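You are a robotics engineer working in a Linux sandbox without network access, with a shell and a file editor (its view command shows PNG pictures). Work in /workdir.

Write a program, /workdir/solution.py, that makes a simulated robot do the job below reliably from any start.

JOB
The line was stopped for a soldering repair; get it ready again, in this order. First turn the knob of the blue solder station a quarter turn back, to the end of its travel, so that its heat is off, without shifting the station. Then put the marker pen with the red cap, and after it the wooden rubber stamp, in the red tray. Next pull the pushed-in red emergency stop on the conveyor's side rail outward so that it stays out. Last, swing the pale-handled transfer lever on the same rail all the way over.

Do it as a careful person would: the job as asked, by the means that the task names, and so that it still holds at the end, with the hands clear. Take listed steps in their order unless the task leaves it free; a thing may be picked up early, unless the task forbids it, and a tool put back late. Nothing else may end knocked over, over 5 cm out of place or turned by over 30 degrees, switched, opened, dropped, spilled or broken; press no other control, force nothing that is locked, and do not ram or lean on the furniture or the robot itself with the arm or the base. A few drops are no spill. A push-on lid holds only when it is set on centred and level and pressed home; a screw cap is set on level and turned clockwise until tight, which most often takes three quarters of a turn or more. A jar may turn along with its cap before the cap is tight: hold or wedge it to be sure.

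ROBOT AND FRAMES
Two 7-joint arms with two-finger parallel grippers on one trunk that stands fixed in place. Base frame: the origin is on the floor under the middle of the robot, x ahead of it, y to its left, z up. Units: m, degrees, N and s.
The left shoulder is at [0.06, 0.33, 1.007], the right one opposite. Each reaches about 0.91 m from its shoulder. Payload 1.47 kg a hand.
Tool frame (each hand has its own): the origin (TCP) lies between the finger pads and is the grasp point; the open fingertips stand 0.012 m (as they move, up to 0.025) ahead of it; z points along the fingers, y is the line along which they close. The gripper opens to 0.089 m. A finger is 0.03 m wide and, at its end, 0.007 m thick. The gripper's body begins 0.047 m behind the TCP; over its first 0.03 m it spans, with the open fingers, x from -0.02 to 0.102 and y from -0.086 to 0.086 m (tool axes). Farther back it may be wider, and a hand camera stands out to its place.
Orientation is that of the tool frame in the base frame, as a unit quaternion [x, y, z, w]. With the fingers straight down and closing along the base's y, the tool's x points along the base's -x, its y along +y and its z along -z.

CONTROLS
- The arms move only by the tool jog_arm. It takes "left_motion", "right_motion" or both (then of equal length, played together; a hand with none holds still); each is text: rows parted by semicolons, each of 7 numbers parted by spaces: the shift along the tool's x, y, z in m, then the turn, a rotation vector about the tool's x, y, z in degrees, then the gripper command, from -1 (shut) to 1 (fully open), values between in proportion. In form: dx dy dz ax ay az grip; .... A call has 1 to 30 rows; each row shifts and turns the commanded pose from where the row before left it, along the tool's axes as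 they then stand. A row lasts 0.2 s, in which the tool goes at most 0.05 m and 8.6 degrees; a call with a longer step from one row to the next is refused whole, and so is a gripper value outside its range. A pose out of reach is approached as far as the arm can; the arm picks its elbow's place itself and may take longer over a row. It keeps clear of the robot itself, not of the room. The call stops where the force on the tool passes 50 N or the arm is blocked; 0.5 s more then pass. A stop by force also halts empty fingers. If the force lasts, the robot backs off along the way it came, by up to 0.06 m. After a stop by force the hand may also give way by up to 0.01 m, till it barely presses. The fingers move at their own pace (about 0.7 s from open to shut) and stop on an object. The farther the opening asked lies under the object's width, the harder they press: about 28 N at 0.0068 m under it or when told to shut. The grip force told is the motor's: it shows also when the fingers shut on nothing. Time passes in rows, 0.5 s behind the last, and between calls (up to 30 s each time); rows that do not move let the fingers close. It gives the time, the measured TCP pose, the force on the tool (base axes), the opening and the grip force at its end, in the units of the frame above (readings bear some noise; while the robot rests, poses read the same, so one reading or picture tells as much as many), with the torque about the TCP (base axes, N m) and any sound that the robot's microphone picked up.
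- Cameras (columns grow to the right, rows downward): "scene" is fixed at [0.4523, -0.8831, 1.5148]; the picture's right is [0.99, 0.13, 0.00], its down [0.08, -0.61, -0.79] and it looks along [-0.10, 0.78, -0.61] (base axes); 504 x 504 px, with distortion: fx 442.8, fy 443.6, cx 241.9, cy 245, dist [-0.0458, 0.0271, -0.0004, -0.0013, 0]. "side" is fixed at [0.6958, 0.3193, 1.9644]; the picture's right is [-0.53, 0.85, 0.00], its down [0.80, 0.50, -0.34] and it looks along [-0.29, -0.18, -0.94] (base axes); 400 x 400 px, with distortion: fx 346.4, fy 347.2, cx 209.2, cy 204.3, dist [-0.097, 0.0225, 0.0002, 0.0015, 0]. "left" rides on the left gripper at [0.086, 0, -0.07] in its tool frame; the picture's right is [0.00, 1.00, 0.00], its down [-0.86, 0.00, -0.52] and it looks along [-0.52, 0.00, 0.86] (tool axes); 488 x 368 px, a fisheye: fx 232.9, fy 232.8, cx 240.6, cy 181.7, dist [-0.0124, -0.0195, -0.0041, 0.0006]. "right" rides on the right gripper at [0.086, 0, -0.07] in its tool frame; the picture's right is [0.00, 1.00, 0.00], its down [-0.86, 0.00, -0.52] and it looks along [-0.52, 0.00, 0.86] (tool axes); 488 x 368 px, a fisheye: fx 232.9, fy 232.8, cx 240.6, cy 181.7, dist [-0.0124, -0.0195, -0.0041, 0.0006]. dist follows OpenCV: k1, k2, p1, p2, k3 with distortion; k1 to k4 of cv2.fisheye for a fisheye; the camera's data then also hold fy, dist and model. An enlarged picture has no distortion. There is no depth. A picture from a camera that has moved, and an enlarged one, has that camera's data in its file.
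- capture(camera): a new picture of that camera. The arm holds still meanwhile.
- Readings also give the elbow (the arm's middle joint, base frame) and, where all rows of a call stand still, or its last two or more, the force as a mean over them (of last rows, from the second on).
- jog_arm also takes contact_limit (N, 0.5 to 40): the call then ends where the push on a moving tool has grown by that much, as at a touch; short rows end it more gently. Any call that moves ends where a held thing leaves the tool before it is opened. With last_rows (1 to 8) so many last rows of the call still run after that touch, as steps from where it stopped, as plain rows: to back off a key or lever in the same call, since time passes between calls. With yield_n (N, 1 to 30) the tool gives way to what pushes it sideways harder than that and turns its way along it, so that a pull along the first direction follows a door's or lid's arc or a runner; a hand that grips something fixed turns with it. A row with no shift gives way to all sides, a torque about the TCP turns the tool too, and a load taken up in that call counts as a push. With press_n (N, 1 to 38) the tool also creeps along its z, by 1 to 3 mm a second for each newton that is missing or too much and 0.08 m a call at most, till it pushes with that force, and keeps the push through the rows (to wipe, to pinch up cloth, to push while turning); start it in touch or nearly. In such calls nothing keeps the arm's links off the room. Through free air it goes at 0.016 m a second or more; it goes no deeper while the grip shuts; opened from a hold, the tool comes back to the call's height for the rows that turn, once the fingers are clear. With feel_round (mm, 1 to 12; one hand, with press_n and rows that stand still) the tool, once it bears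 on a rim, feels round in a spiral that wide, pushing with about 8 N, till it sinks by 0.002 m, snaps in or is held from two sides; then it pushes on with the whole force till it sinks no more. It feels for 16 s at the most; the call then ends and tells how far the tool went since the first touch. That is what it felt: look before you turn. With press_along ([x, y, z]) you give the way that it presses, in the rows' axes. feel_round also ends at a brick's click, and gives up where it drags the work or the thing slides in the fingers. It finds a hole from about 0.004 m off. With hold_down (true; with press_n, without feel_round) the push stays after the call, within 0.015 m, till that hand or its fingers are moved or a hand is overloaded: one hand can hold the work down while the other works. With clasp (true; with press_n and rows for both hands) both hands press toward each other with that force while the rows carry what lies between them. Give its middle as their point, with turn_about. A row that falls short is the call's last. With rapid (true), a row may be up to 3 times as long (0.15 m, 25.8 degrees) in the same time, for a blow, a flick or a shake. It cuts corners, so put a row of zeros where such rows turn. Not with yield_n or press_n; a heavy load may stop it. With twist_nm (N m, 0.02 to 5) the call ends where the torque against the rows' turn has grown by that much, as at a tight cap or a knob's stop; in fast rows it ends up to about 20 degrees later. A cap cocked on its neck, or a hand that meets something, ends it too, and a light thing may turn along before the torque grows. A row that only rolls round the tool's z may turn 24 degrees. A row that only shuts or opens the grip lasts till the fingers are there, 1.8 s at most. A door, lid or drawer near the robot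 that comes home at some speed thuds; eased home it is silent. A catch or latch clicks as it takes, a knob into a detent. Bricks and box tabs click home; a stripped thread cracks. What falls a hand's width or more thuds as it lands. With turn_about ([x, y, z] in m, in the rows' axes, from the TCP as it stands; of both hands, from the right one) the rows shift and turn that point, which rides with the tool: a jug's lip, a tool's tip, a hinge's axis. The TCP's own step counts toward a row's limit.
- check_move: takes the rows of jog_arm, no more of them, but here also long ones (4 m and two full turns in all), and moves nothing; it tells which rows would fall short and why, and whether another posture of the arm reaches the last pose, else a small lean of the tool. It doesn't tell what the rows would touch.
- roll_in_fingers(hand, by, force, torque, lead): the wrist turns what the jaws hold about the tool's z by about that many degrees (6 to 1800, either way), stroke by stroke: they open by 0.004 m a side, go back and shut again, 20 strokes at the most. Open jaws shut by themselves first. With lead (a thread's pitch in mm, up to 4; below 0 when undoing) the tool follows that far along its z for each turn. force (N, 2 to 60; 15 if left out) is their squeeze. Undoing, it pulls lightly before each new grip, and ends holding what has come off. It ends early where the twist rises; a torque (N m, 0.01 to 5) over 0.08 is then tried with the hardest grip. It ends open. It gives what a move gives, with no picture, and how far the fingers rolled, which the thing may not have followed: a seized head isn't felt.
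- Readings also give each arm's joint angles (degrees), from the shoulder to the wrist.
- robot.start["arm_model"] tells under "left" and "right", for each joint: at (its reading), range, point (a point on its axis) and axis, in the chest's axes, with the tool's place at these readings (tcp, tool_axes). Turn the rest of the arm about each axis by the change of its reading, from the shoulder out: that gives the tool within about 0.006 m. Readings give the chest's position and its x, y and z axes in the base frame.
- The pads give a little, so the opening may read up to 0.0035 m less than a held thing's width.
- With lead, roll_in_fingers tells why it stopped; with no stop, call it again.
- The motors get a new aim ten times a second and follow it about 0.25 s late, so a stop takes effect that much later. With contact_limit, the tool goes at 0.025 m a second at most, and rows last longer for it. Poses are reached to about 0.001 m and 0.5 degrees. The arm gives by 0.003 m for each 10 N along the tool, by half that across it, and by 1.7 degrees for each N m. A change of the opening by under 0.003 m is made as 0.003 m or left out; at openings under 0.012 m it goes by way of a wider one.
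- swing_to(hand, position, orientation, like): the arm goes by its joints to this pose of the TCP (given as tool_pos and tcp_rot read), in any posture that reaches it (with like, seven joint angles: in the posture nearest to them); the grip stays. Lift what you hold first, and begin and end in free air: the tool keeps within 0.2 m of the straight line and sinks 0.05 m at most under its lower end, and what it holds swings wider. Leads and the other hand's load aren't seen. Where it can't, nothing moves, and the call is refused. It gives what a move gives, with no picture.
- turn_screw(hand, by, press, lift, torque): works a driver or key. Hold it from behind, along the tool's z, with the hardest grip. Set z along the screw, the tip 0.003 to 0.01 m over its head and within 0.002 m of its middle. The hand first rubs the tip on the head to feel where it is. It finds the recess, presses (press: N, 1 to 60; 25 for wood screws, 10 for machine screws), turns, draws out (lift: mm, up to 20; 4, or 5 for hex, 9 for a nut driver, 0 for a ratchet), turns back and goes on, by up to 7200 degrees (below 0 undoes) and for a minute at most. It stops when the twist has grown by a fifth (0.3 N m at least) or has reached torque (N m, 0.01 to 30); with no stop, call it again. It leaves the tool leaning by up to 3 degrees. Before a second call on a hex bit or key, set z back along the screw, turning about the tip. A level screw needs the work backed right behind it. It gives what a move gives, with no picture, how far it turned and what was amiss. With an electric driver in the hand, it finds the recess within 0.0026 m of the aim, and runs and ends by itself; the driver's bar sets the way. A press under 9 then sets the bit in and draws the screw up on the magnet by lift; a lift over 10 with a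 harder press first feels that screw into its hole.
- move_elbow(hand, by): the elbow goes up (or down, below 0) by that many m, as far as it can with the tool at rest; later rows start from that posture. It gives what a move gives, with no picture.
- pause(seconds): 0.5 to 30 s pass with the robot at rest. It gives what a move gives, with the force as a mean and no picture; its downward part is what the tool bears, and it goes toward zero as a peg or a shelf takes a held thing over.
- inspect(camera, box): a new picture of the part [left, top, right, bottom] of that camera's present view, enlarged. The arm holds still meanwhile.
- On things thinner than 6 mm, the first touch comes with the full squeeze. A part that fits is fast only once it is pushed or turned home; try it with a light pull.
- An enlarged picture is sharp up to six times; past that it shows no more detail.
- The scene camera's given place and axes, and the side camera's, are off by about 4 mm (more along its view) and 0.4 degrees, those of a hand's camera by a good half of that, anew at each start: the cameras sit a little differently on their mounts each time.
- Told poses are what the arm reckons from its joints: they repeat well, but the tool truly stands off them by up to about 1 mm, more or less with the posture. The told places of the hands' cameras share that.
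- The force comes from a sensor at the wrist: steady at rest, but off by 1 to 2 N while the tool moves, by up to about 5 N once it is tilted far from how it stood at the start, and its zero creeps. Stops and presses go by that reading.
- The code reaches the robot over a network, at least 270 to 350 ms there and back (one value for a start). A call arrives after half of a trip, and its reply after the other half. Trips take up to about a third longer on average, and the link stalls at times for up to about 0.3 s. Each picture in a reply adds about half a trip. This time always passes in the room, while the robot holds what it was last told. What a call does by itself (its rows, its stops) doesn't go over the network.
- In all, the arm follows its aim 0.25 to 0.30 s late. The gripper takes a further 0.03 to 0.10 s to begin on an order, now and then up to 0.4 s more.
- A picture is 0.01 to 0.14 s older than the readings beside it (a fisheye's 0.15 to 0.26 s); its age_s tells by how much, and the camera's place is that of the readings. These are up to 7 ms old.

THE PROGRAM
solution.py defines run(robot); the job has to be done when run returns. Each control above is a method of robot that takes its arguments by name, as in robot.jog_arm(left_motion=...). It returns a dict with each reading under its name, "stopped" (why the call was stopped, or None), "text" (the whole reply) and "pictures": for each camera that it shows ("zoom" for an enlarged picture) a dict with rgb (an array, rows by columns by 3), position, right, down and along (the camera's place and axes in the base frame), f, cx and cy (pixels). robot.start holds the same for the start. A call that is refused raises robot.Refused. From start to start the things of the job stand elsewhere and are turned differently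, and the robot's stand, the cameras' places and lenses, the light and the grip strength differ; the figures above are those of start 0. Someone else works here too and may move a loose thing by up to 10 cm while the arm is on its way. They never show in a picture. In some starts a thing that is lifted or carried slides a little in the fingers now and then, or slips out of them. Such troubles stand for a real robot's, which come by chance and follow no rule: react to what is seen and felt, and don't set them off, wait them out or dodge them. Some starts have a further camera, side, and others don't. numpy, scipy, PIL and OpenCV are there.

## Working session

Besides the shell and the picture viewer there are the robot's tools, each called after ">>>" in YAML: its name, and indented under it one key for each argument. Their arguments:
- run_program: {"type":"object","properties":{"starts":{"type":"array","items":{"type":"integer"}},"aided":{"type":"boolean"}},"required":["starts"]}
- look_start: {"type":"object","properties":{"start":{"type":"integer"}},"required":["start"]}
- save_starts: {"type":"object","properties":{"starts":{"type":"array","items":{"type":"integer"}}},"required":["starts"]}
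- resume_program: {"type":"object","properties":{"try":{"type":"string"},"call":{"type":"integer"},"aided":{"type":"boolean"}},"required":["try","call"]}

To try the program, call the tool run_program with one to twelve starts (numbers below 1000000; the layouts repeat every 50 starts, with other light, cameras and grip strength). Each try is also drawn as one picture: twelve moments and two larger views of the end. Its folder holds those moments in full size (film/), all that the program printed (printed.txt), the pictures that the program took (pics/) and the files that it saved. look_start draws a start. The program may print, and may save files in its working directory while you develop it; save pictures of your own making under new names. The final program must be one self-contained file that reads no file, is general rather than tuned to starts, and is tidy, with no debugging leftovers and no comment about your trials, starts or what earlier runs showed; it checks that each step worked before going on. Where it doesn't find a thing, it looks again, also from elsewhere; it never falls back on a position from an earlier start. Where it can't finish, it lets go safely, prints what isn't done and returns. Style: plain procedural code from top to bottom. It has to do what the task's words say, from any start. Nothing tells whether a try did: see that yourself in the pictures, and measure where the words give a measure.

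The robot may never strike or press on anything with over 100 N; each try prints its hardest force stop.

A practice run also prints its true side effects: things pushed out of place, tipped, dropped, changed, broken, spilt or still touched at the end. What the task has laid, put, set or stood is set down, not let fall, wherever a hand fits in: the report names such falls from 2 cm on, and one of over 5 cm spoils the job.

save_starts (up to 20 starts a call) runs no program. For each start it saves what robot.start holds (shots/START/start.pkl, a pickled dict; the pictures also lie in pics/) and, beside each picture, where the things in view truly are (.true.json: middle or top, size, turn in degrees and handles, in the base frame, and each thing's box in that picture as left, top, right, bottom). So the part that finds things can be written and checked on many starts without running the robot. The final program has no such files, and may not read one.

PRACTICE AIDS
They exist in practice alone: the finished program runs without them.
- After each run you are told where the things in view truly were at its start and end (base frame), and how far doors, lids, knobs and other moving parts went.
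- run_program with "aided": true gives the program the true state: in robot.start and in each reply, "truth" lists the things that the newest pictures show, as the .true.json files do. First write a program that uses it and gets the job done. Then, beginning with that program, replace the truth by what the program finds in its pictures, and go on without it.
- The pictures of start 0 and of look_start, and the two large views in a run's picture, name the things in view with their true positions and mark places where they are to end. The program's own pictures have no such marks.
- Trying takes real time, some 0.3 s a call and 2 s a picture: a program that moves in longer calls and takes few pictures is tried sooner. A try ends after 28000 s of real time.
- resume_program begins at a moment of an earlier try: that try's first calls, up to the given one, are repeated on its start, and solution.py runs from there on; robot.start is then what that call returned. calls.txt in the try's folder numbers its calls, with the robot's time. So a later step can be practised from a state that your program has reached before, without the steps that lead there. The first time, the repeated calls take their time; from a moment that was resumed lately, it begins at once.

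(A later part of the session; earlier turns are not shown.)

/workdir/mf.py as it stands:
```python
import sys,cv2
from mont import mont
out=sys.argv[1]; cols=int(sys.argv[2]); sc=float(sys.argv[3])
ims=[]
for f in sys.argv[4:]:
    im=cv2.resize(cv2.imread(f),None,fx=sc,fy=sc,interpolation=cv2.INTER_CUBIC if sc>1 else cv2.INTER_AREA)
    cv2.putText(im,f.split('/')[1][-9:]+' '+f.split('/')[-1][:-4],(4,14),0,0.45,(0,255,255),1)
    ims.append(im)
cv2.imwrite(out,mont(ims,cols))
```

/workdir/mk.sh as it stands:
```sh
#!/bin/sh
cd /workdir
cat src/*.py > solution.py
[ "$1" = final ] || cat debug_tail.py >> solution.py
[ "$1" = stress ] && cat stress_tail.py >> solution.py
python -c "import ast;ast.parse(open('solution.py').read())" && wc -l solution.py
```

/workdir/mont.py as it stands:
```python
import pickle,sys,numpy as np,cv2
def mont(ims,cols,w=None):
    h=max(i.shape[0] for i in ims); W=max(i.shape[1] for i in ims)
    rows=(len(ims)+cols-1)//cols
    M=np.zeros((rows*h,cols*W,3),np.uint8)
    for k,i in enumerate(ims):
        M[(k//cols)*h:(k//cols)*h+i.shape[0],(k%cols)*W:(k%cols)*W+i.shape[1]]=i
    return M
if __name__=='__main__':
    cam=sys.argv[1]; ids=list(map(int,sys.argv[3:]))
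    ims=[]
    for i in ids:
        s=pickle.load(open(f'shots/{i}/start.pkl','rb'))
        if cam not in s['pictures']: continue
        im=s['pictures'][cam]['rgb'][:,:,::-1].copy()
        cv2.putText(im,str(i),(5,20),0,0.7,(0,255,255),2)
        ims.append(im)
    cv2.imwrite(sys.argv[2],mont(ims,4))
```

>>> run_program:
  starts: [20,21,22,23,24,25,26,27,28,29]

```text
start 20: the program ran to its end; ended at 169 s after 78 calls; force stops 0; side effects: none; picture: runs/018_start20/film.png
truly, at the start (base frame, m): solder station heat knob middle [0.43, 0.478, 0.793], turned to 90.0 degrees (shut 0.0, open 270.0); marker pen middle [0.359, 0.152, 0.774], turned -63.0 degrees; red reject tray top [0.815, 0.316, 0.769], turned -137.0 degrees; rubber stamp middle [0.512, 0.074, 0.803], turned 95.0 degrees; emergency stop middle [0.3, -0.48, 0.774], slid to 0.012 (shut 0.0, open 0.012); transfer lever middle [0.288, -0.26, 0.822], turned to 0.0 degrees (shut 0.0, open 50.0); solder station middle [0.512, 0.43, 0.833], turned -90.0 degrees
truly, at the end (base frame, m): solder station heat knob middle [0.43, 0.477, 0.793], turned to 0.0 degrees (shut 0.0, open 270.0); marker pen middle [0.825, 0.325, 0.778], turned 3.0 degrees; red reject tray top [0.815, 0.316, 0.769], turned -137.0 degrees; rubber stamp middle [0.787, 0.276, 0.807], turned 161.0 degrees; emergency stop middle [0.3, -0.48, 0.786], slid to 0.0 (shut 0.0, open 0.012); transfer lever middle [0.288, -0.166, 0.778], turned to 50.0 degrees (shut 0.0, open 50.0); solder station middle [0.511, 0.43, 0.833], turned -90.0 degrees; red reject tray middle [0.815, 0.316, 0.79], turned -137.0 degrees; small axial fan middle [0.57, 0.82, 0.843], turned 110.0 degrees; fan impeller middle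 [0.57, 0.82, 0.811], turned to -0.0 degrees (shut 0.0, open 360.0)
truly, parts that move: solder station heat knob turns from 0 (shut) to 270 (open) degrees: 90 at the start, -0 to 90 on the way, 0 at the end; emergency stop slides from 0 (shut) to 12 (open) mm: 12 at the start, -0 to 12 on the way, 0 at the end; transfer lever turns from 0 (shut) to 50 (open) degrees: 0 at the start, 0 to 50 on the way, 50 at the end; fan impeller turns from 0 (shut) to 360 (open) degrees: -0 at the start, -0 to -0 on the way, -0 at the end
Done: turn the heat off
Done: put the marker in the tray
Done: put the stamp in the tray
Done: pull the emergency stop out
Done: swing the lever over

start 21: the program ran to its end; ended at 164 s after 78 calls; force stops 0; side effects: none; picture: runs/018_start21/film.png
truly, at the start (base frame, m): solder station heat knob middle [0.48, 0.578, 0.793], turned to 90.0 degrees (shut 0.0, open 270.0); marker pen middle [0.515, 0.172, 0.774], turned -176.0 degrees; red reject tray top [0.733, 0.403, 0.769], turned -82.0 degrees; rubber stamp middle [0.715, 0.07, 0.803], turned -105.0 degrees; emergency stop middle [0.35, -0.38, 0.774], slid to 0.012 (shut 0.0, open 0.012); transfer lever middle [0.338, -0.16, 0.822], turned to 0.0 degrees (shut 0.0, open 50.0); solder station middle [0.562, 0.53, 0.833], turned -90.0 degrees
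truly, at the end (base frame, m): solder station heat knob middle [0.48, 0.577, 0.793], turned to 0.1 degrees (shut 0.0, open 270.0); marker pen middle [0.729, 0.42, 0.778], turned -122.0 degrees; red reject tray top [0.733, 0.403, 0.769], turned -82.0 degrees; rubber stamp middle [0.752, 0.356, 0.807], turned -142.0 degrees; emergency stop middle [0.35, -0.38, 0.786], slid to -0.0 (shut 0.0, open 0.012); transfer lever middle [0.338, -0.066, 0.778], turned to 50.0 degrees (shut 0.0, open 50.0); solder station middle [0.562, 0.53, 0.833], turned -90.0 degrees; red reject tray middle [0.733, 0.403, 0.79], turned -82.0 degrees
truly, parts that move: solder station heat knob turns from 0 (shut) to 270 (open) degrees: 90 at the start, -0 to 90 on the way, 0.1 at the end; emergency stop slides from 0 (shut) to 12 (open) mm: 12 at the start, -0 to 12 on the way, -0 at the end; transfer lever turns from 0 (shut) to 50 (open) degrees: 0 at the start, 0 to 50 on the way, 50 at the end; fan impeller turns from 0 (shut) to 360 (open) degrees: -0 at the start, -0 to -0 on the way, -0 at the end
Done: turn the heat off
Done: put the marker in the tray
Done: put the stamp in the tray
Done: pull the emergency stop out
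Done: swing the lever over

start 22: the program ran to its end; ended at 165 s after 77 calls; force stops 0; side effects: none; picture: runs/018_start22/film.png
truly, at the start (base frame, m): solder station heat knob middle [0.431, 0.528, 0.793], turned to 90.0 degrees (shut 0.0, open 270.0); marker pen middle [0.509, 0.068, 0.774], turned -12.0 degrees; red reject tray top [0.689, 0.216, 0.769], turned 31.0 degrees; rubber stamp middle [0.365, 0.126, 0.803], turned -85.0 degrees; emergency stop middle [0.3, -0.43, 0.774], slid to 0.012 (shut 0.0, open 0.012); transfer lever middle [0.288, -0.21, 0.822], turned to 0.0 degrees (shut 0.0, open 50.0)
truly, at the end (base frame, m): solder station heat knob middle [0.43, 0.527, 0.793], turned to 0.0 degrees (shut 0.0, open 270.0); marker pen middle [0.684, 0.225, 0.778], turned 11.0 degrees; red reject tray top [0.689, 0.216, 0.769], turned 31.0 degrees; rubber stamp middle [0.659, 0.169, 0.807], turned -148.0 degrees; emergency stop middle [0.3, -0.43, 0.786], slid to 0.0 (shut 0.0, open 0.012); transfer lever middle [0.288, -0.117, 0.778], turned to 50.0 degrees (shut 0.0, open 50.0); solder station middle [0.512, 0.48, 0.833], turned -90.0 degrees; red reject tray middle [0.689, 0.216, 0.79], turned 31.0 degrees; small axial fan middle [0.57, 0.87, 0.843], turned 110.0 degrees
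truly, parts that move: solder station heat knob turns from 0 (shut) to 270 (open) degrees: 90 at the start, -0 to 90.2 on the way, 0 at the end; emergency stop slides from 0 (shut) to 12 (open) mm: 12 at the start, 0 to 12 on the way, 0 at the end; transfer lever turns from 0 (shut) to 50 (open) degrees: 0 at the start, 0 to 50 on the way, 50 at the end; fan impeller turns from 0 (shut) to 360 (open) degrees: -0 at the start, -0 to -0 on the way, -0 at the end
Done: turn the heat off
Done: put the marker in the tray
Done: put the stamp in the tray
Done: pull the emergency stop out
Done: swing the lever over

start 23: the program ran to its end; ended at 169 s after 79 calls; force stops 0; side effects: none; picture: runs/018_start23/film.png
truly, at the start (base frame, m): solder station heat knob middle [0.43, 0.478, 0.793], turned to 90.0 degrees (shut 0.0, open 270.0); marker pen middle [0.412, 0.214, 0.774], turned 44.0 degrees; red reject tray top [0.714, 0.107, 0.769], turned 88.0 degrees; rubber stamp middle [0.413, 0.031, 0.803], turned 103.0 degrees; emergency stop middle [0.3, -0.48, 0.774], slid to 0.012 (shut 0.0, open 0.012); transfer lever middle [0.288, -0.26, 0.822], turned to 0.0 degrees (shut 0.0, open 50.0); red reject tray middle [0.714, 0.107, 0.79], turned 88.0 degrees; solder station middle [0.512, 0.43, 0.833], turned -90.0 degrees
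truly, at the end (base frame, m): solder station heat knob middle [0.43, 0.478, 0.793], turned to 0.0 degrees (shut 0.0, open 270.0); marker pen middle [0.715, 0.123, 0.778], turned 48.0 degrees; red reject tray top [0.714, 0.107, 0.769], turned 88.0 degrees; rubber stamp middle [0.724, 0.057, 0.807], turned 33.0 degrees; emergency stop middle [0.3, -0.48, 0.786], slid to 0.0 (shut 0.0, open 0.012); transfer lever middle [0.288, -0.166, 0.778], turned to 50.0 degrees (shut 0.0, open 50.0); solder station middle [0.511, 0.43, 0.833], turned -90.0 degrees; small axial fan middle [0.57, 0.82, 0.843], turned 110.0 degrees; fan impeller middle [0.57, 0.82, 0.811], turned to -0.0 degrees (shut 0.0, open 360.0)
truly, parts that move: solder station heat knob turns from 0 (shut) to 270 (open) degrees: 90 at the start, -0 to 90.1 on the way, 0 at the end; emergency stop slides from 0 (shut) to 12 (open) mm: 12 at the start, -0 to 12 on the way, 0 at the end; transfer lever turns from 0 (shut) to 50 (open) degrees: 0 at the start, 0 to 50 on the way, 50 at the end; fan impeller turns from 0 (shut) to 360 (open) degrees: -0 at the start, -0 to -0 on the way, -0 at the end
Done: turn the heat off
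Done: put the marker in the tray
Done: put the stamp in the tray
Done: pull the emergency stop out
Done: swing the lever over

start 24: the program ran to its end; ended at 166 s after 78 calls; force stops 0; side effects: none; picture: runs/018_start24/film.png
truly, at the start (base frame, m): solder station heat knob middle [0.43, 0.528, 0.793], turned to 90.0 degrees (shut 0.0, open 270.0); marker pen middle [0.524, 0.314, 0.774], turned -161.0 degrees; red reject tray top [0.694, 0.101, 0.769], turned -54.0 degrees; rubber stamp middle [0.514, 0.086, 0.803], turned 60.0 degrees; emergency stop middle [0.3, -0.43, 0.774], slid to 0.012 (shut 0.0, open 0.012); transfer lever middle [0.288, -0.21, 0.822], turned to 0.0 degrees (shut 0.0, open 50.0); red reject tray middle [0.694, 0.101, 0.79], turned -54.0 degrees; solder station middle [0.512, 0.48, 0.833], turned -90.0 degrees
truly, at the end (base frame, m): solder station heat knob middle [0.43, 0.527, 0.793], turned to 0.0 degrees (shut 0.0, open 270.0); marker pen middle [0.705, 0.108, 0.778], turned 147.0 degrees; red reject tray top [0.694, 0.101, 0.769], turned -54.0 degrees; rubber stamp middle [0.704, 0.046, 0.807], turned 119.0 degrees; emergency stop middle [0.3, -0.43, 0.786], slid to 0.0 (shut 0.0, open 0.012); transfer lever middle [0.288, -0.116, 0.778], turned to 50.0 degrees (shut 0.0, open 50.0); solder station middle [0.512, 0.48, 0.833], turned -90.0 degrees; small axial fan middle [0.57, 0.87, 0.843], turned 110.0 degrees
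truly, parts that move: solder station heat knob turns from 0 (shut) to 270 (open) degrees: 90 at the start, -0 to 90.1 on the way, 0 at the end; emergency stop slides from 0 (shut) to 12 (open) mm: 12 at the start, 0 to 12 on the way, 0 at the end; transfer lever turns from 0 (shut) to 50 (open) degrees: 0 at the start, 0 to 50 on the way, 50 at the end; fan impeller turns from 0 (shut) to 360 (open) degrees: -0 at the start, -0 to -0 on the way, -0 at the end
Done: turn the heat off
Done: put the marker in the tray
Done: put the stamp in the tray
Done: pull the emergency stop out
Done: swing the lever over

start 25: the program ran to its end; ended at 169 s after 78 calls; force stops 0; side effects: none; picture: runs/018_start25/film.png
truly, at the start (base frame, m): solder station heat knob middle [0.43, 0.528, 0.793], turned to 90.0 degrees (shut 0.0, open 270.0); marker pen middle [0.388, 0.144, 0.774], turned 6.0 degrees; red reject tray top [0.726, 0.208, 0.769], turned -9.0 degrees; rubber stamp middle [0.406, 0.029, 0.803], turned 92.0 degrees; emergency stop middle [0.3, -0.43, 0.774], slid to 0.012 (shut 0.0, open 0.012); transfer lever middle [0.288, -0.21, 0.822], turned to 0.0 degrees (shut 0.0, open 50.0)
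truly, at the end (base frame, m): solder station heat knob middle [0.43, 0.527, 0.793], turned to 0.0 degrees (shut 0.0, open 270.0); marker pen middle [0.712, 0.208, 0.778], turned 30.0 degrees; red reject tray top [0.726, 0.208, 0.769], turned -9.0 degrees; rubber stamp middle [0.775, 0.188, 0.807], turned 48.0 degrees; emergency stop middle [0.3, -0.43, 0.786], slid to 0.0 (shut 0.0, open 0.012); transfer lever middle [0.288, -0.116, 0.778], turned to 50.0 degrees (shut 0.0, open 50.0); solder station middle [0.512, 0.48, 0.833], turned -90.0 degrees; red reject tray middle [0.726, 0.208, 0.79], turned -9.0 degrees; small axial fan middle [0.57, 0.87, 0.843], turned 110.0 degrees
truly, parts that move: solder station heat knob turns from 0 (shut) to 270 (open) degrees: 90 at the start, -0 to 90 on the way, 0 at the end; emergency stop slides from 0 (shut) to 12 (open) mm: 12 at the start, -0 to 12 on the way, 0 at the end; transfer lever turns from 0 (shut) to 50 (open) degrees: 0 at the start, 0 to 50 on the way, 50 at the end; fan impeller turns from 0 (shut) to 360 (open) degrees: -0 at the start, -0 to -0 on the way, -0 at the end
Done: turn the heat off
Done: put the marker in the tray
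Done: put the stamp in the tray
Done: pull the emergency stop out
Done: swing the lever over

start 26: the program ran to its end; ended at 170 s after 79 calls; force stops 0; side effects: none; picture: runs/018_start26/film.png
truly, at the start (base frame, m): solder station heat knob middle [0.38, 0.528, 0.793], turned to 90.0 degrees (shut 0.0, open 270.0); marker pen middle [0.358, 0.044, 0.774], turned -93.0 degrees; red reject tray top [0.746, 0.163, 0.769], turned 58.0 degrees; rubber stamp middle [0.45, 0.169, 0.803], turned 116.0 degrees; emergency stop middle [0.25, -0.43, 0.774], slid to 0.012 (shut 0.0, open 0.012); transfer lever middle [0.238, -0.21, 0.822], turned to 0.0 degrees (shut 0.0, open 50.0); solder station middle [0.462, 0.48, 0.833], turned -90.0 degrees; red reject tray middle [0.746, 0.163, 0.79], turned 58.0 degrees
truly, at the end (base frame, m): solder station heat knob middle [0.38, 0.527, 0.793], turned to 0.0 degrees (shut 0.0, open 270.0); marker pen middle [0.734, 0.15, 0.778], turned -82.0 degrees; red reject tray top [0.742, 0.163, 0.769], turned 58.0 degrees; rubber stamp middle [0.777, 0.197, 0.807], turned 120.0 degrees; emergency stop middle [0.25, -0.43, 0.786], slid to 0.0 (shut 0.0, open 0.012); transfer lever middle [0.238, -0.116, 0.778], turned to 50.0 degrees (shut 0.0, open 50.0); solder station middle [0.461, 0.48, 0.833], turned -90.0 degrees; red reject tray middle [0.742, 0.163, 0.79], turned 58.0 degrees
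truly, parts that move: solder station heat knob turns from 0 (shut) to 270 (open) degrees: 90 at the start, 0 to 90.2 on the way, 0 at the end; emergency stop slides from 0 (shut) to 12 (open) mm: 12 at the start, -0 to 12 on the way, 0 at the end; transfer lever turns from 0 (shut) to 50 (open) degrees: 0 at the start, 0 to 50 on the way, 50 at the end; fan impeller turns from 0 (shut) to 360 (open) degrees: -0 at the start, -0 to -0 on the way, -0 at the end
Done: turn the heat off
Done: put the marker in the tray
Done: put the stamp in the tray
Done: pull the emergency stop out
Done: swing the lever over

start 27: the program ran to its end; ended at 161 s after 77 calls; force stops 0; side effects: none; picture: runs/018_start27/film.png
truly, at the start (base frame, m): solder station heat knob middle [0.431, 0.478, 0.793], turned to 90.0 degrees (shut 0.0, open 270.0); marker pen middle [0.423, 0.047, 0.774], turned -21.0 degrees; red reject tray top [0.553, 0.197, 0.769], turned 20.0 degrees; rubber stamp middle [0.542, 0.009, 0.803], turned -159.0 degrees; emergency stop middle [0.3, -0.48, 0.774], slid to 0.012 (shut 0.0, open 0.012); transfer lever middle [0.288, -0.26, 0.822], turned to 0.0 degrees (shut 0.0, open 50.0); red reject tray middle [0.553, 0.197, 0.79], turned 20.0 degrees
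truly, at the end (base frame, m): solder station heat knob middle [0.43, 0.477, 0.793], turned to 0.0 degrees (shut 0.0, open 270.0); marker pen middle [0.559, 0.185, 0.778], turned 0.0 degrees; red reject tray top [0.553, 0.197, 0.769], turned 20.0 degrees; rubber stamp middle [0.59, 0.237, 0.807], turned -159.0 degrees; emergency stop middle [0.3, -0.48, 0.786], slid to 0.0 (shut 0.0, open 0.012); transfer lever middle [0.288, -0.167, 0.778], turned to 50.0 degrees (shut 0.0, open 50.0); solder station middle [0.512, 0.43, 0.833], turned -90.0 degrees; red reject tray middle [0.553, 0.197, 0.79], turned 20.0 degrees; small axial fan middle [0.57, 0.82, 0.843], turned 110.0 degrees; fan impeller middle [0.57, 0.82, 0.811], turned to -0.0 degrees (shut 0.0, open 360.0)
truly, parts that move: solder station heat knob turns from 0 (shut) to 270 (open) degrees: 90 at the start, -0 to 90.2 on the way, 0 at the end; emergency stop slides from 0 (shut) to 12 (open) mm: 12 at the start, 0 to 12 on the way, 0 at the end; transfer lever turns from 0 (shut) to 50 (open) degrees: 0 at the start, 0 to 50 on the way, 50 at the end; fan impeller turns from 0 (shut) to 360 (open) degrees: -0 at the start, -0 to -0 on the way, -0 at the end
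Done: turn the heat off
Done: put the marker in the tray
Done: put the stamp in the tray
Done: pull the emergency stop out
Done: swing the lever over

start 28: the program ran to its end; ended at 159 s after 78 calls; force stops 0; side effects: none; picture: runs/018_start28/film.png
truly, at the start (base frame, m): solder station heat knob middle [0.43, 0.528, 0.793], turned to 90.0 degrees (shut 0.0, open 270.0); marker pen middle [0.385, 0.347, 0.774], turned -2.0 degrees; red reject tray top [0.682, 0.233, 0.769], turned -106.0 degrees; rubber stamp middle [0.556, 0.052, 0.803], turned 141.0 degrees; emergency stop middle [0.3, -0.43, 0.774], slid to 0.012 (shut 0.0, open 0.012); transfer lever middle [0.288, -0.21, 0.822], turned to 0.0 degrees (shut 0.0, open 50.0)
truly, at the end (base frame, m): solder station heat knob middle [0.43, 0.527, 0.793], turned to 0.5 degrees (shut 0.0, open 270.0); marker pen middle [0.687, 0.247, 0.778], turned 34.0 degrees; red reject tray top [0.682, 0.233, 0.769], turned -106.0 degrees; rubber stamp middle [0.679, 0.185, 0.807], turned -170.0 degrees; emergency stop middle [0.3, -0.43, 0.786], slid to 0.0 (shut 0.0, open 0.012); transfer lever middle [0.288, -0.116, 0.778], turned to 50.0 degrees (shut 0.0, open 50.0); solder station middle [0.512, 0.48, 0.833], turned -90.0 degrees; red reject tray middle [0.682, 0.233, 0.79], turned -106.0 degrees; small axial fan middle [0.57, 0.87, 0.843], turned 110.0 degrees
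truly, parts that move: solder station heat knob turns from 0 (shut) to 270 (open) degrees: 90 at the start, -0 to 90.2 on the way, 0.5 at the end; emergency stop slides from 0 (shut) to 12 (open) mm: 12 at the start, 0 to 12 on the way, 0 at the end; transfer lever turns from 0 (shut) to 50 (open) degrees: 0 at the start, 0 to 50 on the way, 50 at the end; fan impeller turns from 0 (shut) to 360 (open) degrees: -0 at the start, -0 to -0 on the way, -0 at the end
Done: turn the heat off
Done: put the marker in the tray
Done: put the stamp in the tray
Done: pull the emergency stop out
Done: swing the lever over

start 29: the program ran to its end; ended at 177 s after 83 calls; force stops 0; side effects: none; picture: runs/018_start29/film.png
truly, at the start (base frame, m): solder station heat knob middle [0.48, 0.578, 0.793], turned to 90.0 degrees (shut 0.0, open 270.0); marker pen middle [0.415, 0.3, 0.774], turned -53.0 degrees; red reject tray top [0.834, 0.327, 0.769], turned 170.0 degrees; rubber stamp middle [0.796, 0.116, 0.803], turned 32.0 degrees; emergency stop middle [0.35, -0.38, 0.774], slid to 0.012 (shut 0.0, open 0.012); transfer lever middle [0.338, -0.16, 0.822], turned to 0.0 degrees (shut 0.0, open 50.0); solder station middle [0.562, 0.53, 0.833], turned -90.0 degrees
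truly, at the end (base frame, m): solder station heat knob middle [0.48, 0.578, 0.793], turned to 0.0 degrees (shut 0.0, open 270.0); marker pen middle [0.834, 0.318, 0.778], turned -33.0 degrees; red reject tray top [0.835, 0.329, 0.769], turned 170.0 degrees; rubber stamp middle [0.785, 0.316, 0.807], turned -43.0 degrees; emergency stop middle [0.35, -0.38, 0.786], slid to 0.0 (shut 0.0, open 0.012); transfer lever middle [0.338, -0.066, 0.778], turned to 50.0 degrees (shut 0.0, open 50.0); solder station middle [0.562, 0.53, 0.833], turned -90.0 degrees; red reject tray middle [0.835, 0.329, 0.79], turned 170.0 degrees
truly, parts that move: solder station heat knob turns from 0 (shut) to 270 (open) degrees: 90 at the start, -0 to 90.3 on the way, 0 at the end; emergency stop slides from 0 (shut) to 12 (open) mm: 12 at the start, -0 to 12 on the way, 0 at the end; transfer lever turns from 0 (shut) to 50 (open) degrees: 0 at the start, 0 to 50 on the way, 50 at the end; fan impeller turns from 0 (shut) to 360 (open) degrees: -0 at the start, -0 to -0 on the way, -0 at the end
Done: turn the heat off
Done: put the marker in the tray
Done: put the stamp in the tray
Done: pull the emergency stop out
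Done: swing the lever over
```

```bash
cd /workdir && grep -c "left the tool" runs/018_*/calls.txt; grep -l -i "thud" runs/018_*/calls.txt; cut -c1-230 runs/018_start26/calls.txt | sed -n 20,58p; echo; cut -c1-230 runs/018_start29/calls.txt | sed -n 20,62p
```

```text
runs/018_start20/calls.txt:0
runs/018_start21/calls.txt:0
runs/018_start22/calls.txt:0
runs/018_start23/calls.txt:0
runs/018_start24/calls.txt:0
runs/018_start25/calls.txt:0
runs/018_start26/calls.txt:0
runs/018_start27/calls.txt:0
runs/018_start28/calls.txt:0
runs/018_start29/calls.txt:0
20 44.7 s jog_arm
21 45.1 s inspect
22 48.2 s jog_arm
23 52.1 s swing_to
24 52.5 s capture
25 59.1 s jog_arm
26 59.4 s capture
27 62.2 s jog_arm
28 62.5 s capture
29 66.9 s jog_arm
30 68.0 s jog_arm
31 69.9 s jog_arm
32 75.7 s jog_arm
33 76.0 s capture
34 80.2 s jog_arm
35 82.5 s jog_arm
36 84.0 s jog_arm
37 85.8 s jog_arm
38 86.2 s capture
39 91.6 s jog_arm
40 92.0 s capture
41 95.3 s jog_arm
42 95.6 s capture
43 99.4 s jog_arm
44 101.0 s jog_arm
45 106.1 s jog_arm
46 106.4 s capture
47 110.7 s jog_arm
48 113.7 s jog_arm
49 115.1 s jog_arm
50 116.8 s jog_arm
51 117.1 s capture
52 120.0 s jog_arm
53 121.6 s swing_to
54 123.5 s swing_to
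55 123.8 s capture
56 127.1 s jog_arm
57 127.5 s capture
58 129.3 s jog_arm

20 42.2 s inspect
21 45.2 s jog_arm
22 48.7 s swing_to
23 49.0 s capture
24 53.8 s jog_arm
25 54.0 s capture
26 56.8 s jog_arm
27 57.1 s capture
28 61.6 s jog_arm
29 62.6 s jog_arm
30 64.3 s jog_arm
31 70.3 s jog_arm
32 70.6 s capture
33 74.8 s jog_arm
34 77.2 s jog_arm
35 78.9 s jog_arm
36 80.7 s jog_arm
37 81.0 s capture
38 85.8 s jog_arm
39 86.1 s capture
40 90.9 s jog_arm
41 91.2 s capture
42 94.9 s jog_arm
43 96.6 s jog_arm
44 100.7 s jog_arm
45 101.0 s capture
46 104.7 s jog_arm
47 106.3 s jog_arm
48 106.6 s capture
49 111.8 s jog_arm
50 112.1 s capture
51 116.3 s jog_arm
52 119.0 s jog_arm
53 120.5 s jog_arm
54 122.2 s jog_arm
55 122.5 s capture
56 125.6 s jog_arm
57 128.2 s swing_to
58 130.3 s swing_to
59 130.6 s capture
60 133.4 s jog_arm
61 133.8 s capture
62 135.6 s jog_arm
```

View /workdir/runs/018_start29/film.png

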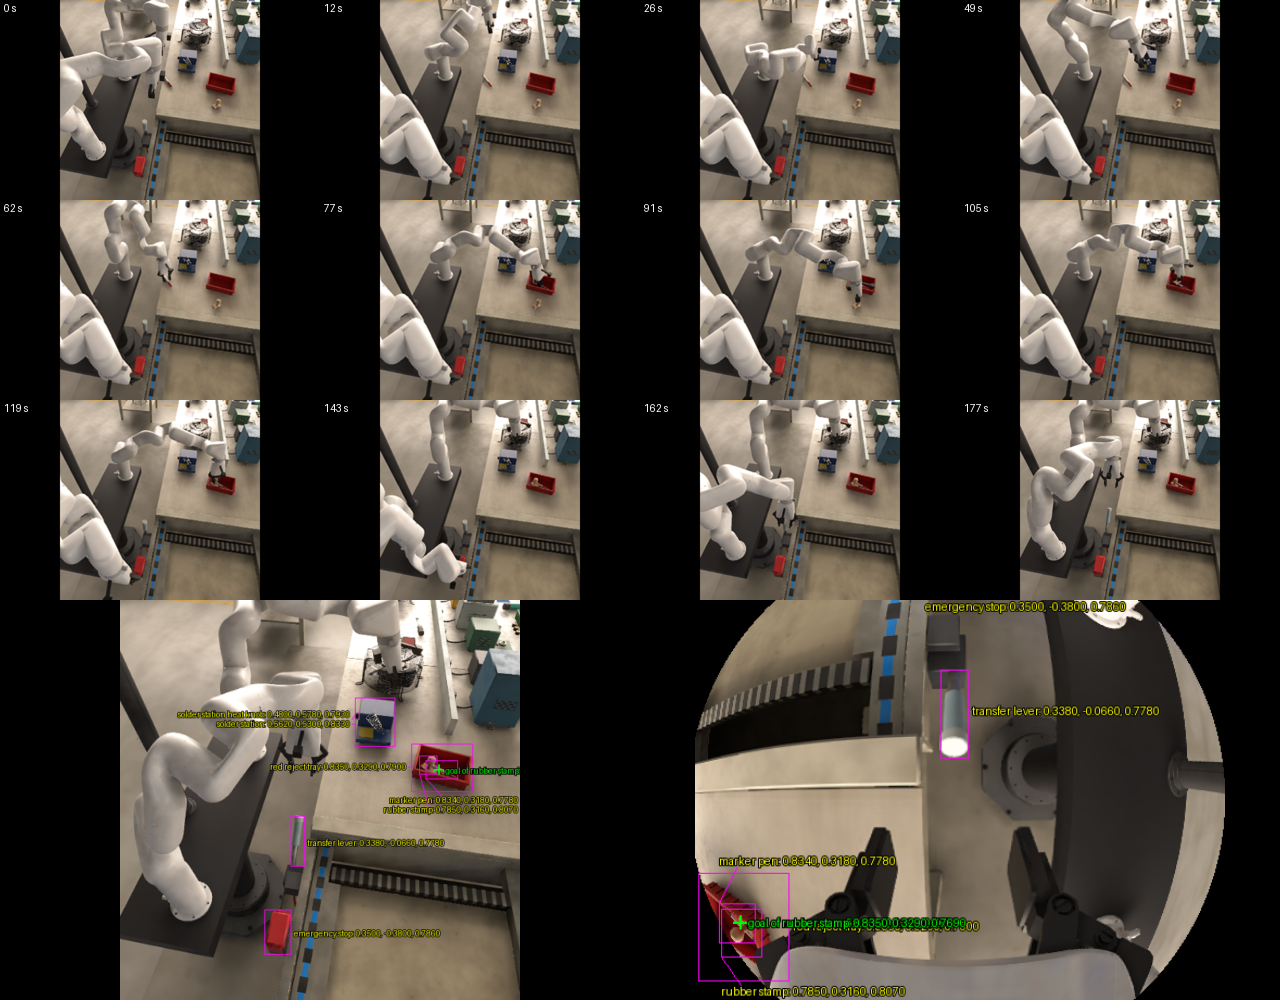

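```bash
cd /workdir && ls runs/018_start29/pics | grep left.png | tr '\n' ' '; echo; ls runs/018_start26/pics | grep left.png | tr '\n' ' '; python mf.py v/a.png 4 0.8 $(ls runs/018_start29/pics/*left.png | tail -8) $(ls runs/018_start26/pics/*left.png | tail -8)
```

```text
000_left.png 003_left.png 007_left.png 030_left.png 033_left.png 035_left.png 042_left.png 048_left.png 051_left.png 054_left.png 059_left.png 063_left.png 066_left.png 072_left.png 
000_left.png 004_left.png 008_left.png 031_left.png 034_left.png 036_left.png 043_left.png 049_left.png 052_left.png 054_left.png 060_left.png 066_left.png 
```

View /workdir/v/a.png

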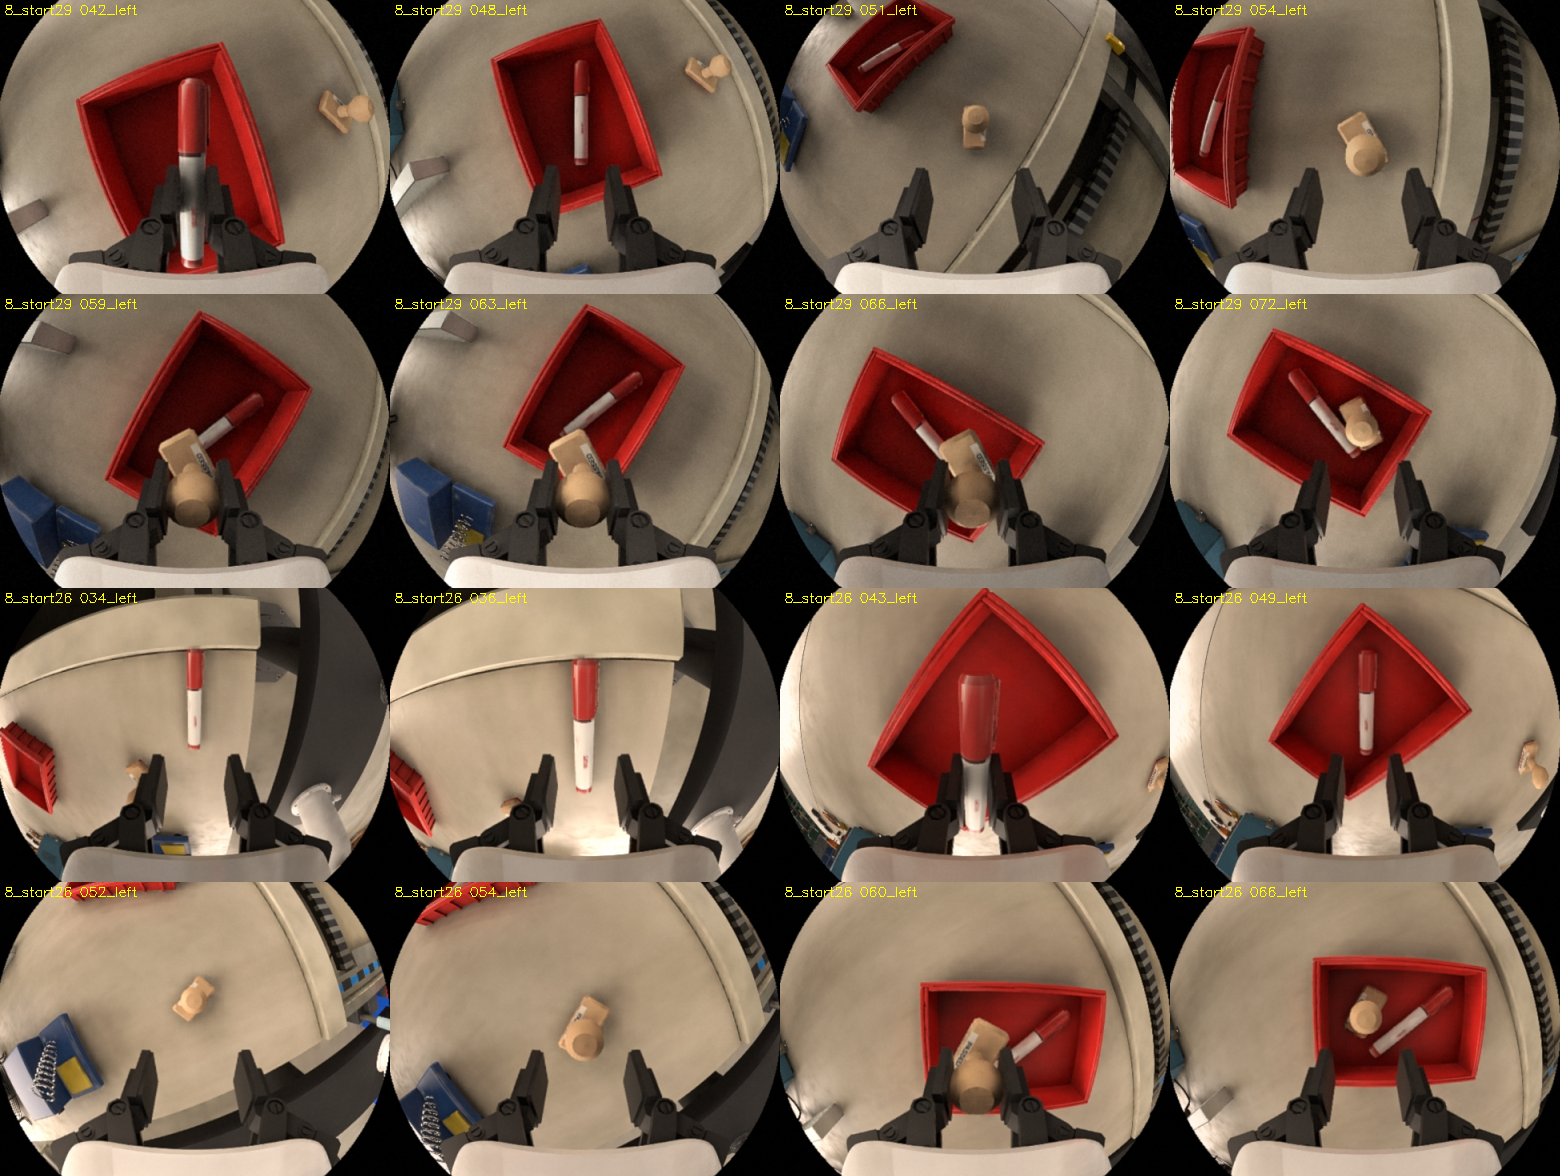

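```bash
cd /workdir && ./mk.sh
```

```text
1348 solution.py
```

>>> run_program:
  starts: [26,29]
  aided: true

```text
start 26: the program ran to its end; ended at 171 s after 79 calls; force stops 0; side effects: none; picture: runs/019_start26/film.png
truly, at the start (base frame, m): solder station heat knob middle [0.38, 0.528, 0.793], turned to 90.0 degrees (shut 0.0, open 270.0); marker pen middle [0.358, 0.044, 0.774], turned -93.0 degrees; red reject tray top [0.746, 0.163, 0.769], turned 58.0 degrees; rubber stamp middle [0.45, 0.169, 0.803], turned 116.0 degrees; emergency stop middle [0.25, -0.43, 0.774], slid to 0.012 (shut 0.0, open 0.012); transfer lever middle [0.238, -0.21, 0.822], turned to 0.0 degrees (shut 0.0, open 50.0); solder station middle [0.462, 0.48, 0.833], turned -90.0 degrees; red reject tray middle [0.746, 0.163, 0.79], turned 58.0 degrees
truly, at the end (base frame, m): solder station heat knob middle [0.38, 0.528, 0.793], turned to 0.0 degrees (shut 0.0, open 270.0); marker pen middle [0.738, 0.15, 0.778], turned -82.0 degrees; red reject tray top [0.746, 0.163, 0.769], turned 58.0 degrees; rubber stamp middle [0.783, 0.2, 0.807], turned 118.0 degrees; emergency stop middle [0.25, -0.43, 0.786], slid to 0.0 (shut 0.0, open 0.012); transfer lever middle [0.238, -0.116, 0.778], turned to 50.0 degrees (shut 0.0, open 50.0); solder station middle [0.461, 0.48, 0.833], turned -90.0 degrees; red reject tray middle [0.746, 0.163, 0.79], turned 58.0 degrees
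truly, parts that move: solder station heat knob turns from 0 (shut) to 270 (open) degrees: 90 at the start, -0 to 90.2 on the way, 0 at the end; emergency stop slides from 0 (shut) to 12 (open) mm: 12 at the start, -0 to 12 on the way, 0 at the end; transfer lever turns from 0 (shut) to 50 (open) degrees: 0 at the start, 0 to 50 on the way, 50 at the end; fan impeller turns from 0 (shut) to 360 (open) degrees: -0 at the start, -0 to -0 on the way, -0 at the end

start 29: the program ran to its end; ended at 177 s after 83 calls; force stops 0; side effects: none; picture: runs/019_start29/film.png
truly, at the start (base frame, m): solder station heat knob middle [0.48, 0.578, 0.793], turned to 90.0 degrees (shut 0.0, open 270.0); marker pen middle [0.415, 0.3, 0.774], turned -53.0 degrees; red reject tray top [0.834, 0.327, 0.769], turned 170.0 degrees; rubber stamp middle [0.796, 0.116, 0.803], turned 32.0 degrees; emergency stop middle [0.35, -0.38, 0.774], slid to 0.012 (shut 0.0, open 0.012); transfer lever middle [0.338, -0.16, 0.822], turned to 0.0 degrees (shut 0.0, open 50.0); solder station middle [0.562, 0.53, 0.833], turned -90.0 degrees
truly, at the end (base frame, m): solder station heat knob middle [0.48, 0.577, 0.793], turned to 0.0 degrees (shut 0.0, open 270.0); marker pen middle [0.833, 0.314, 0.778], turned -32.0 degrees; red reject tray top [0.833, 0.326, 0.769], turned 170.0 degrees; rubber stamp middle [0.783, 0.312, 0.807], turned -43.0 degrees; emergency stop middle [0.35, -0.38, 0.786], slid to 0.0 (shut 0.0, open 0.012); transfer lever middle [0.338, -0.066, 0.778], turned to 50.0 degrees (shut 0.0, open 50.0); solder station middle [0.562, 0.53, 0.833], turned -90.0 degrees; red reject tray middle [0.833, 0.326, 0.79], turned 170.0 degrees
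truly, parts that move: solder station heat knob turns from 0 (shut) to 270 (open) degrees: 90 at the start, -0 to 90 on the way, 0 at the end; emergency stop slides from 0 (shut) to 12 (open) mm: 12 at the start, -0 to 12 on the way, 0 at the end; transfer lever turns from 0 (shut) to 50 (open) degrees: 0 at the start, 0 to 50 on the way, 50 at the end; fan impeller turns from 0 (shut) to 360 (open) degrees: -0 at the start, -0 to -0 on the way, -0 at the end
```

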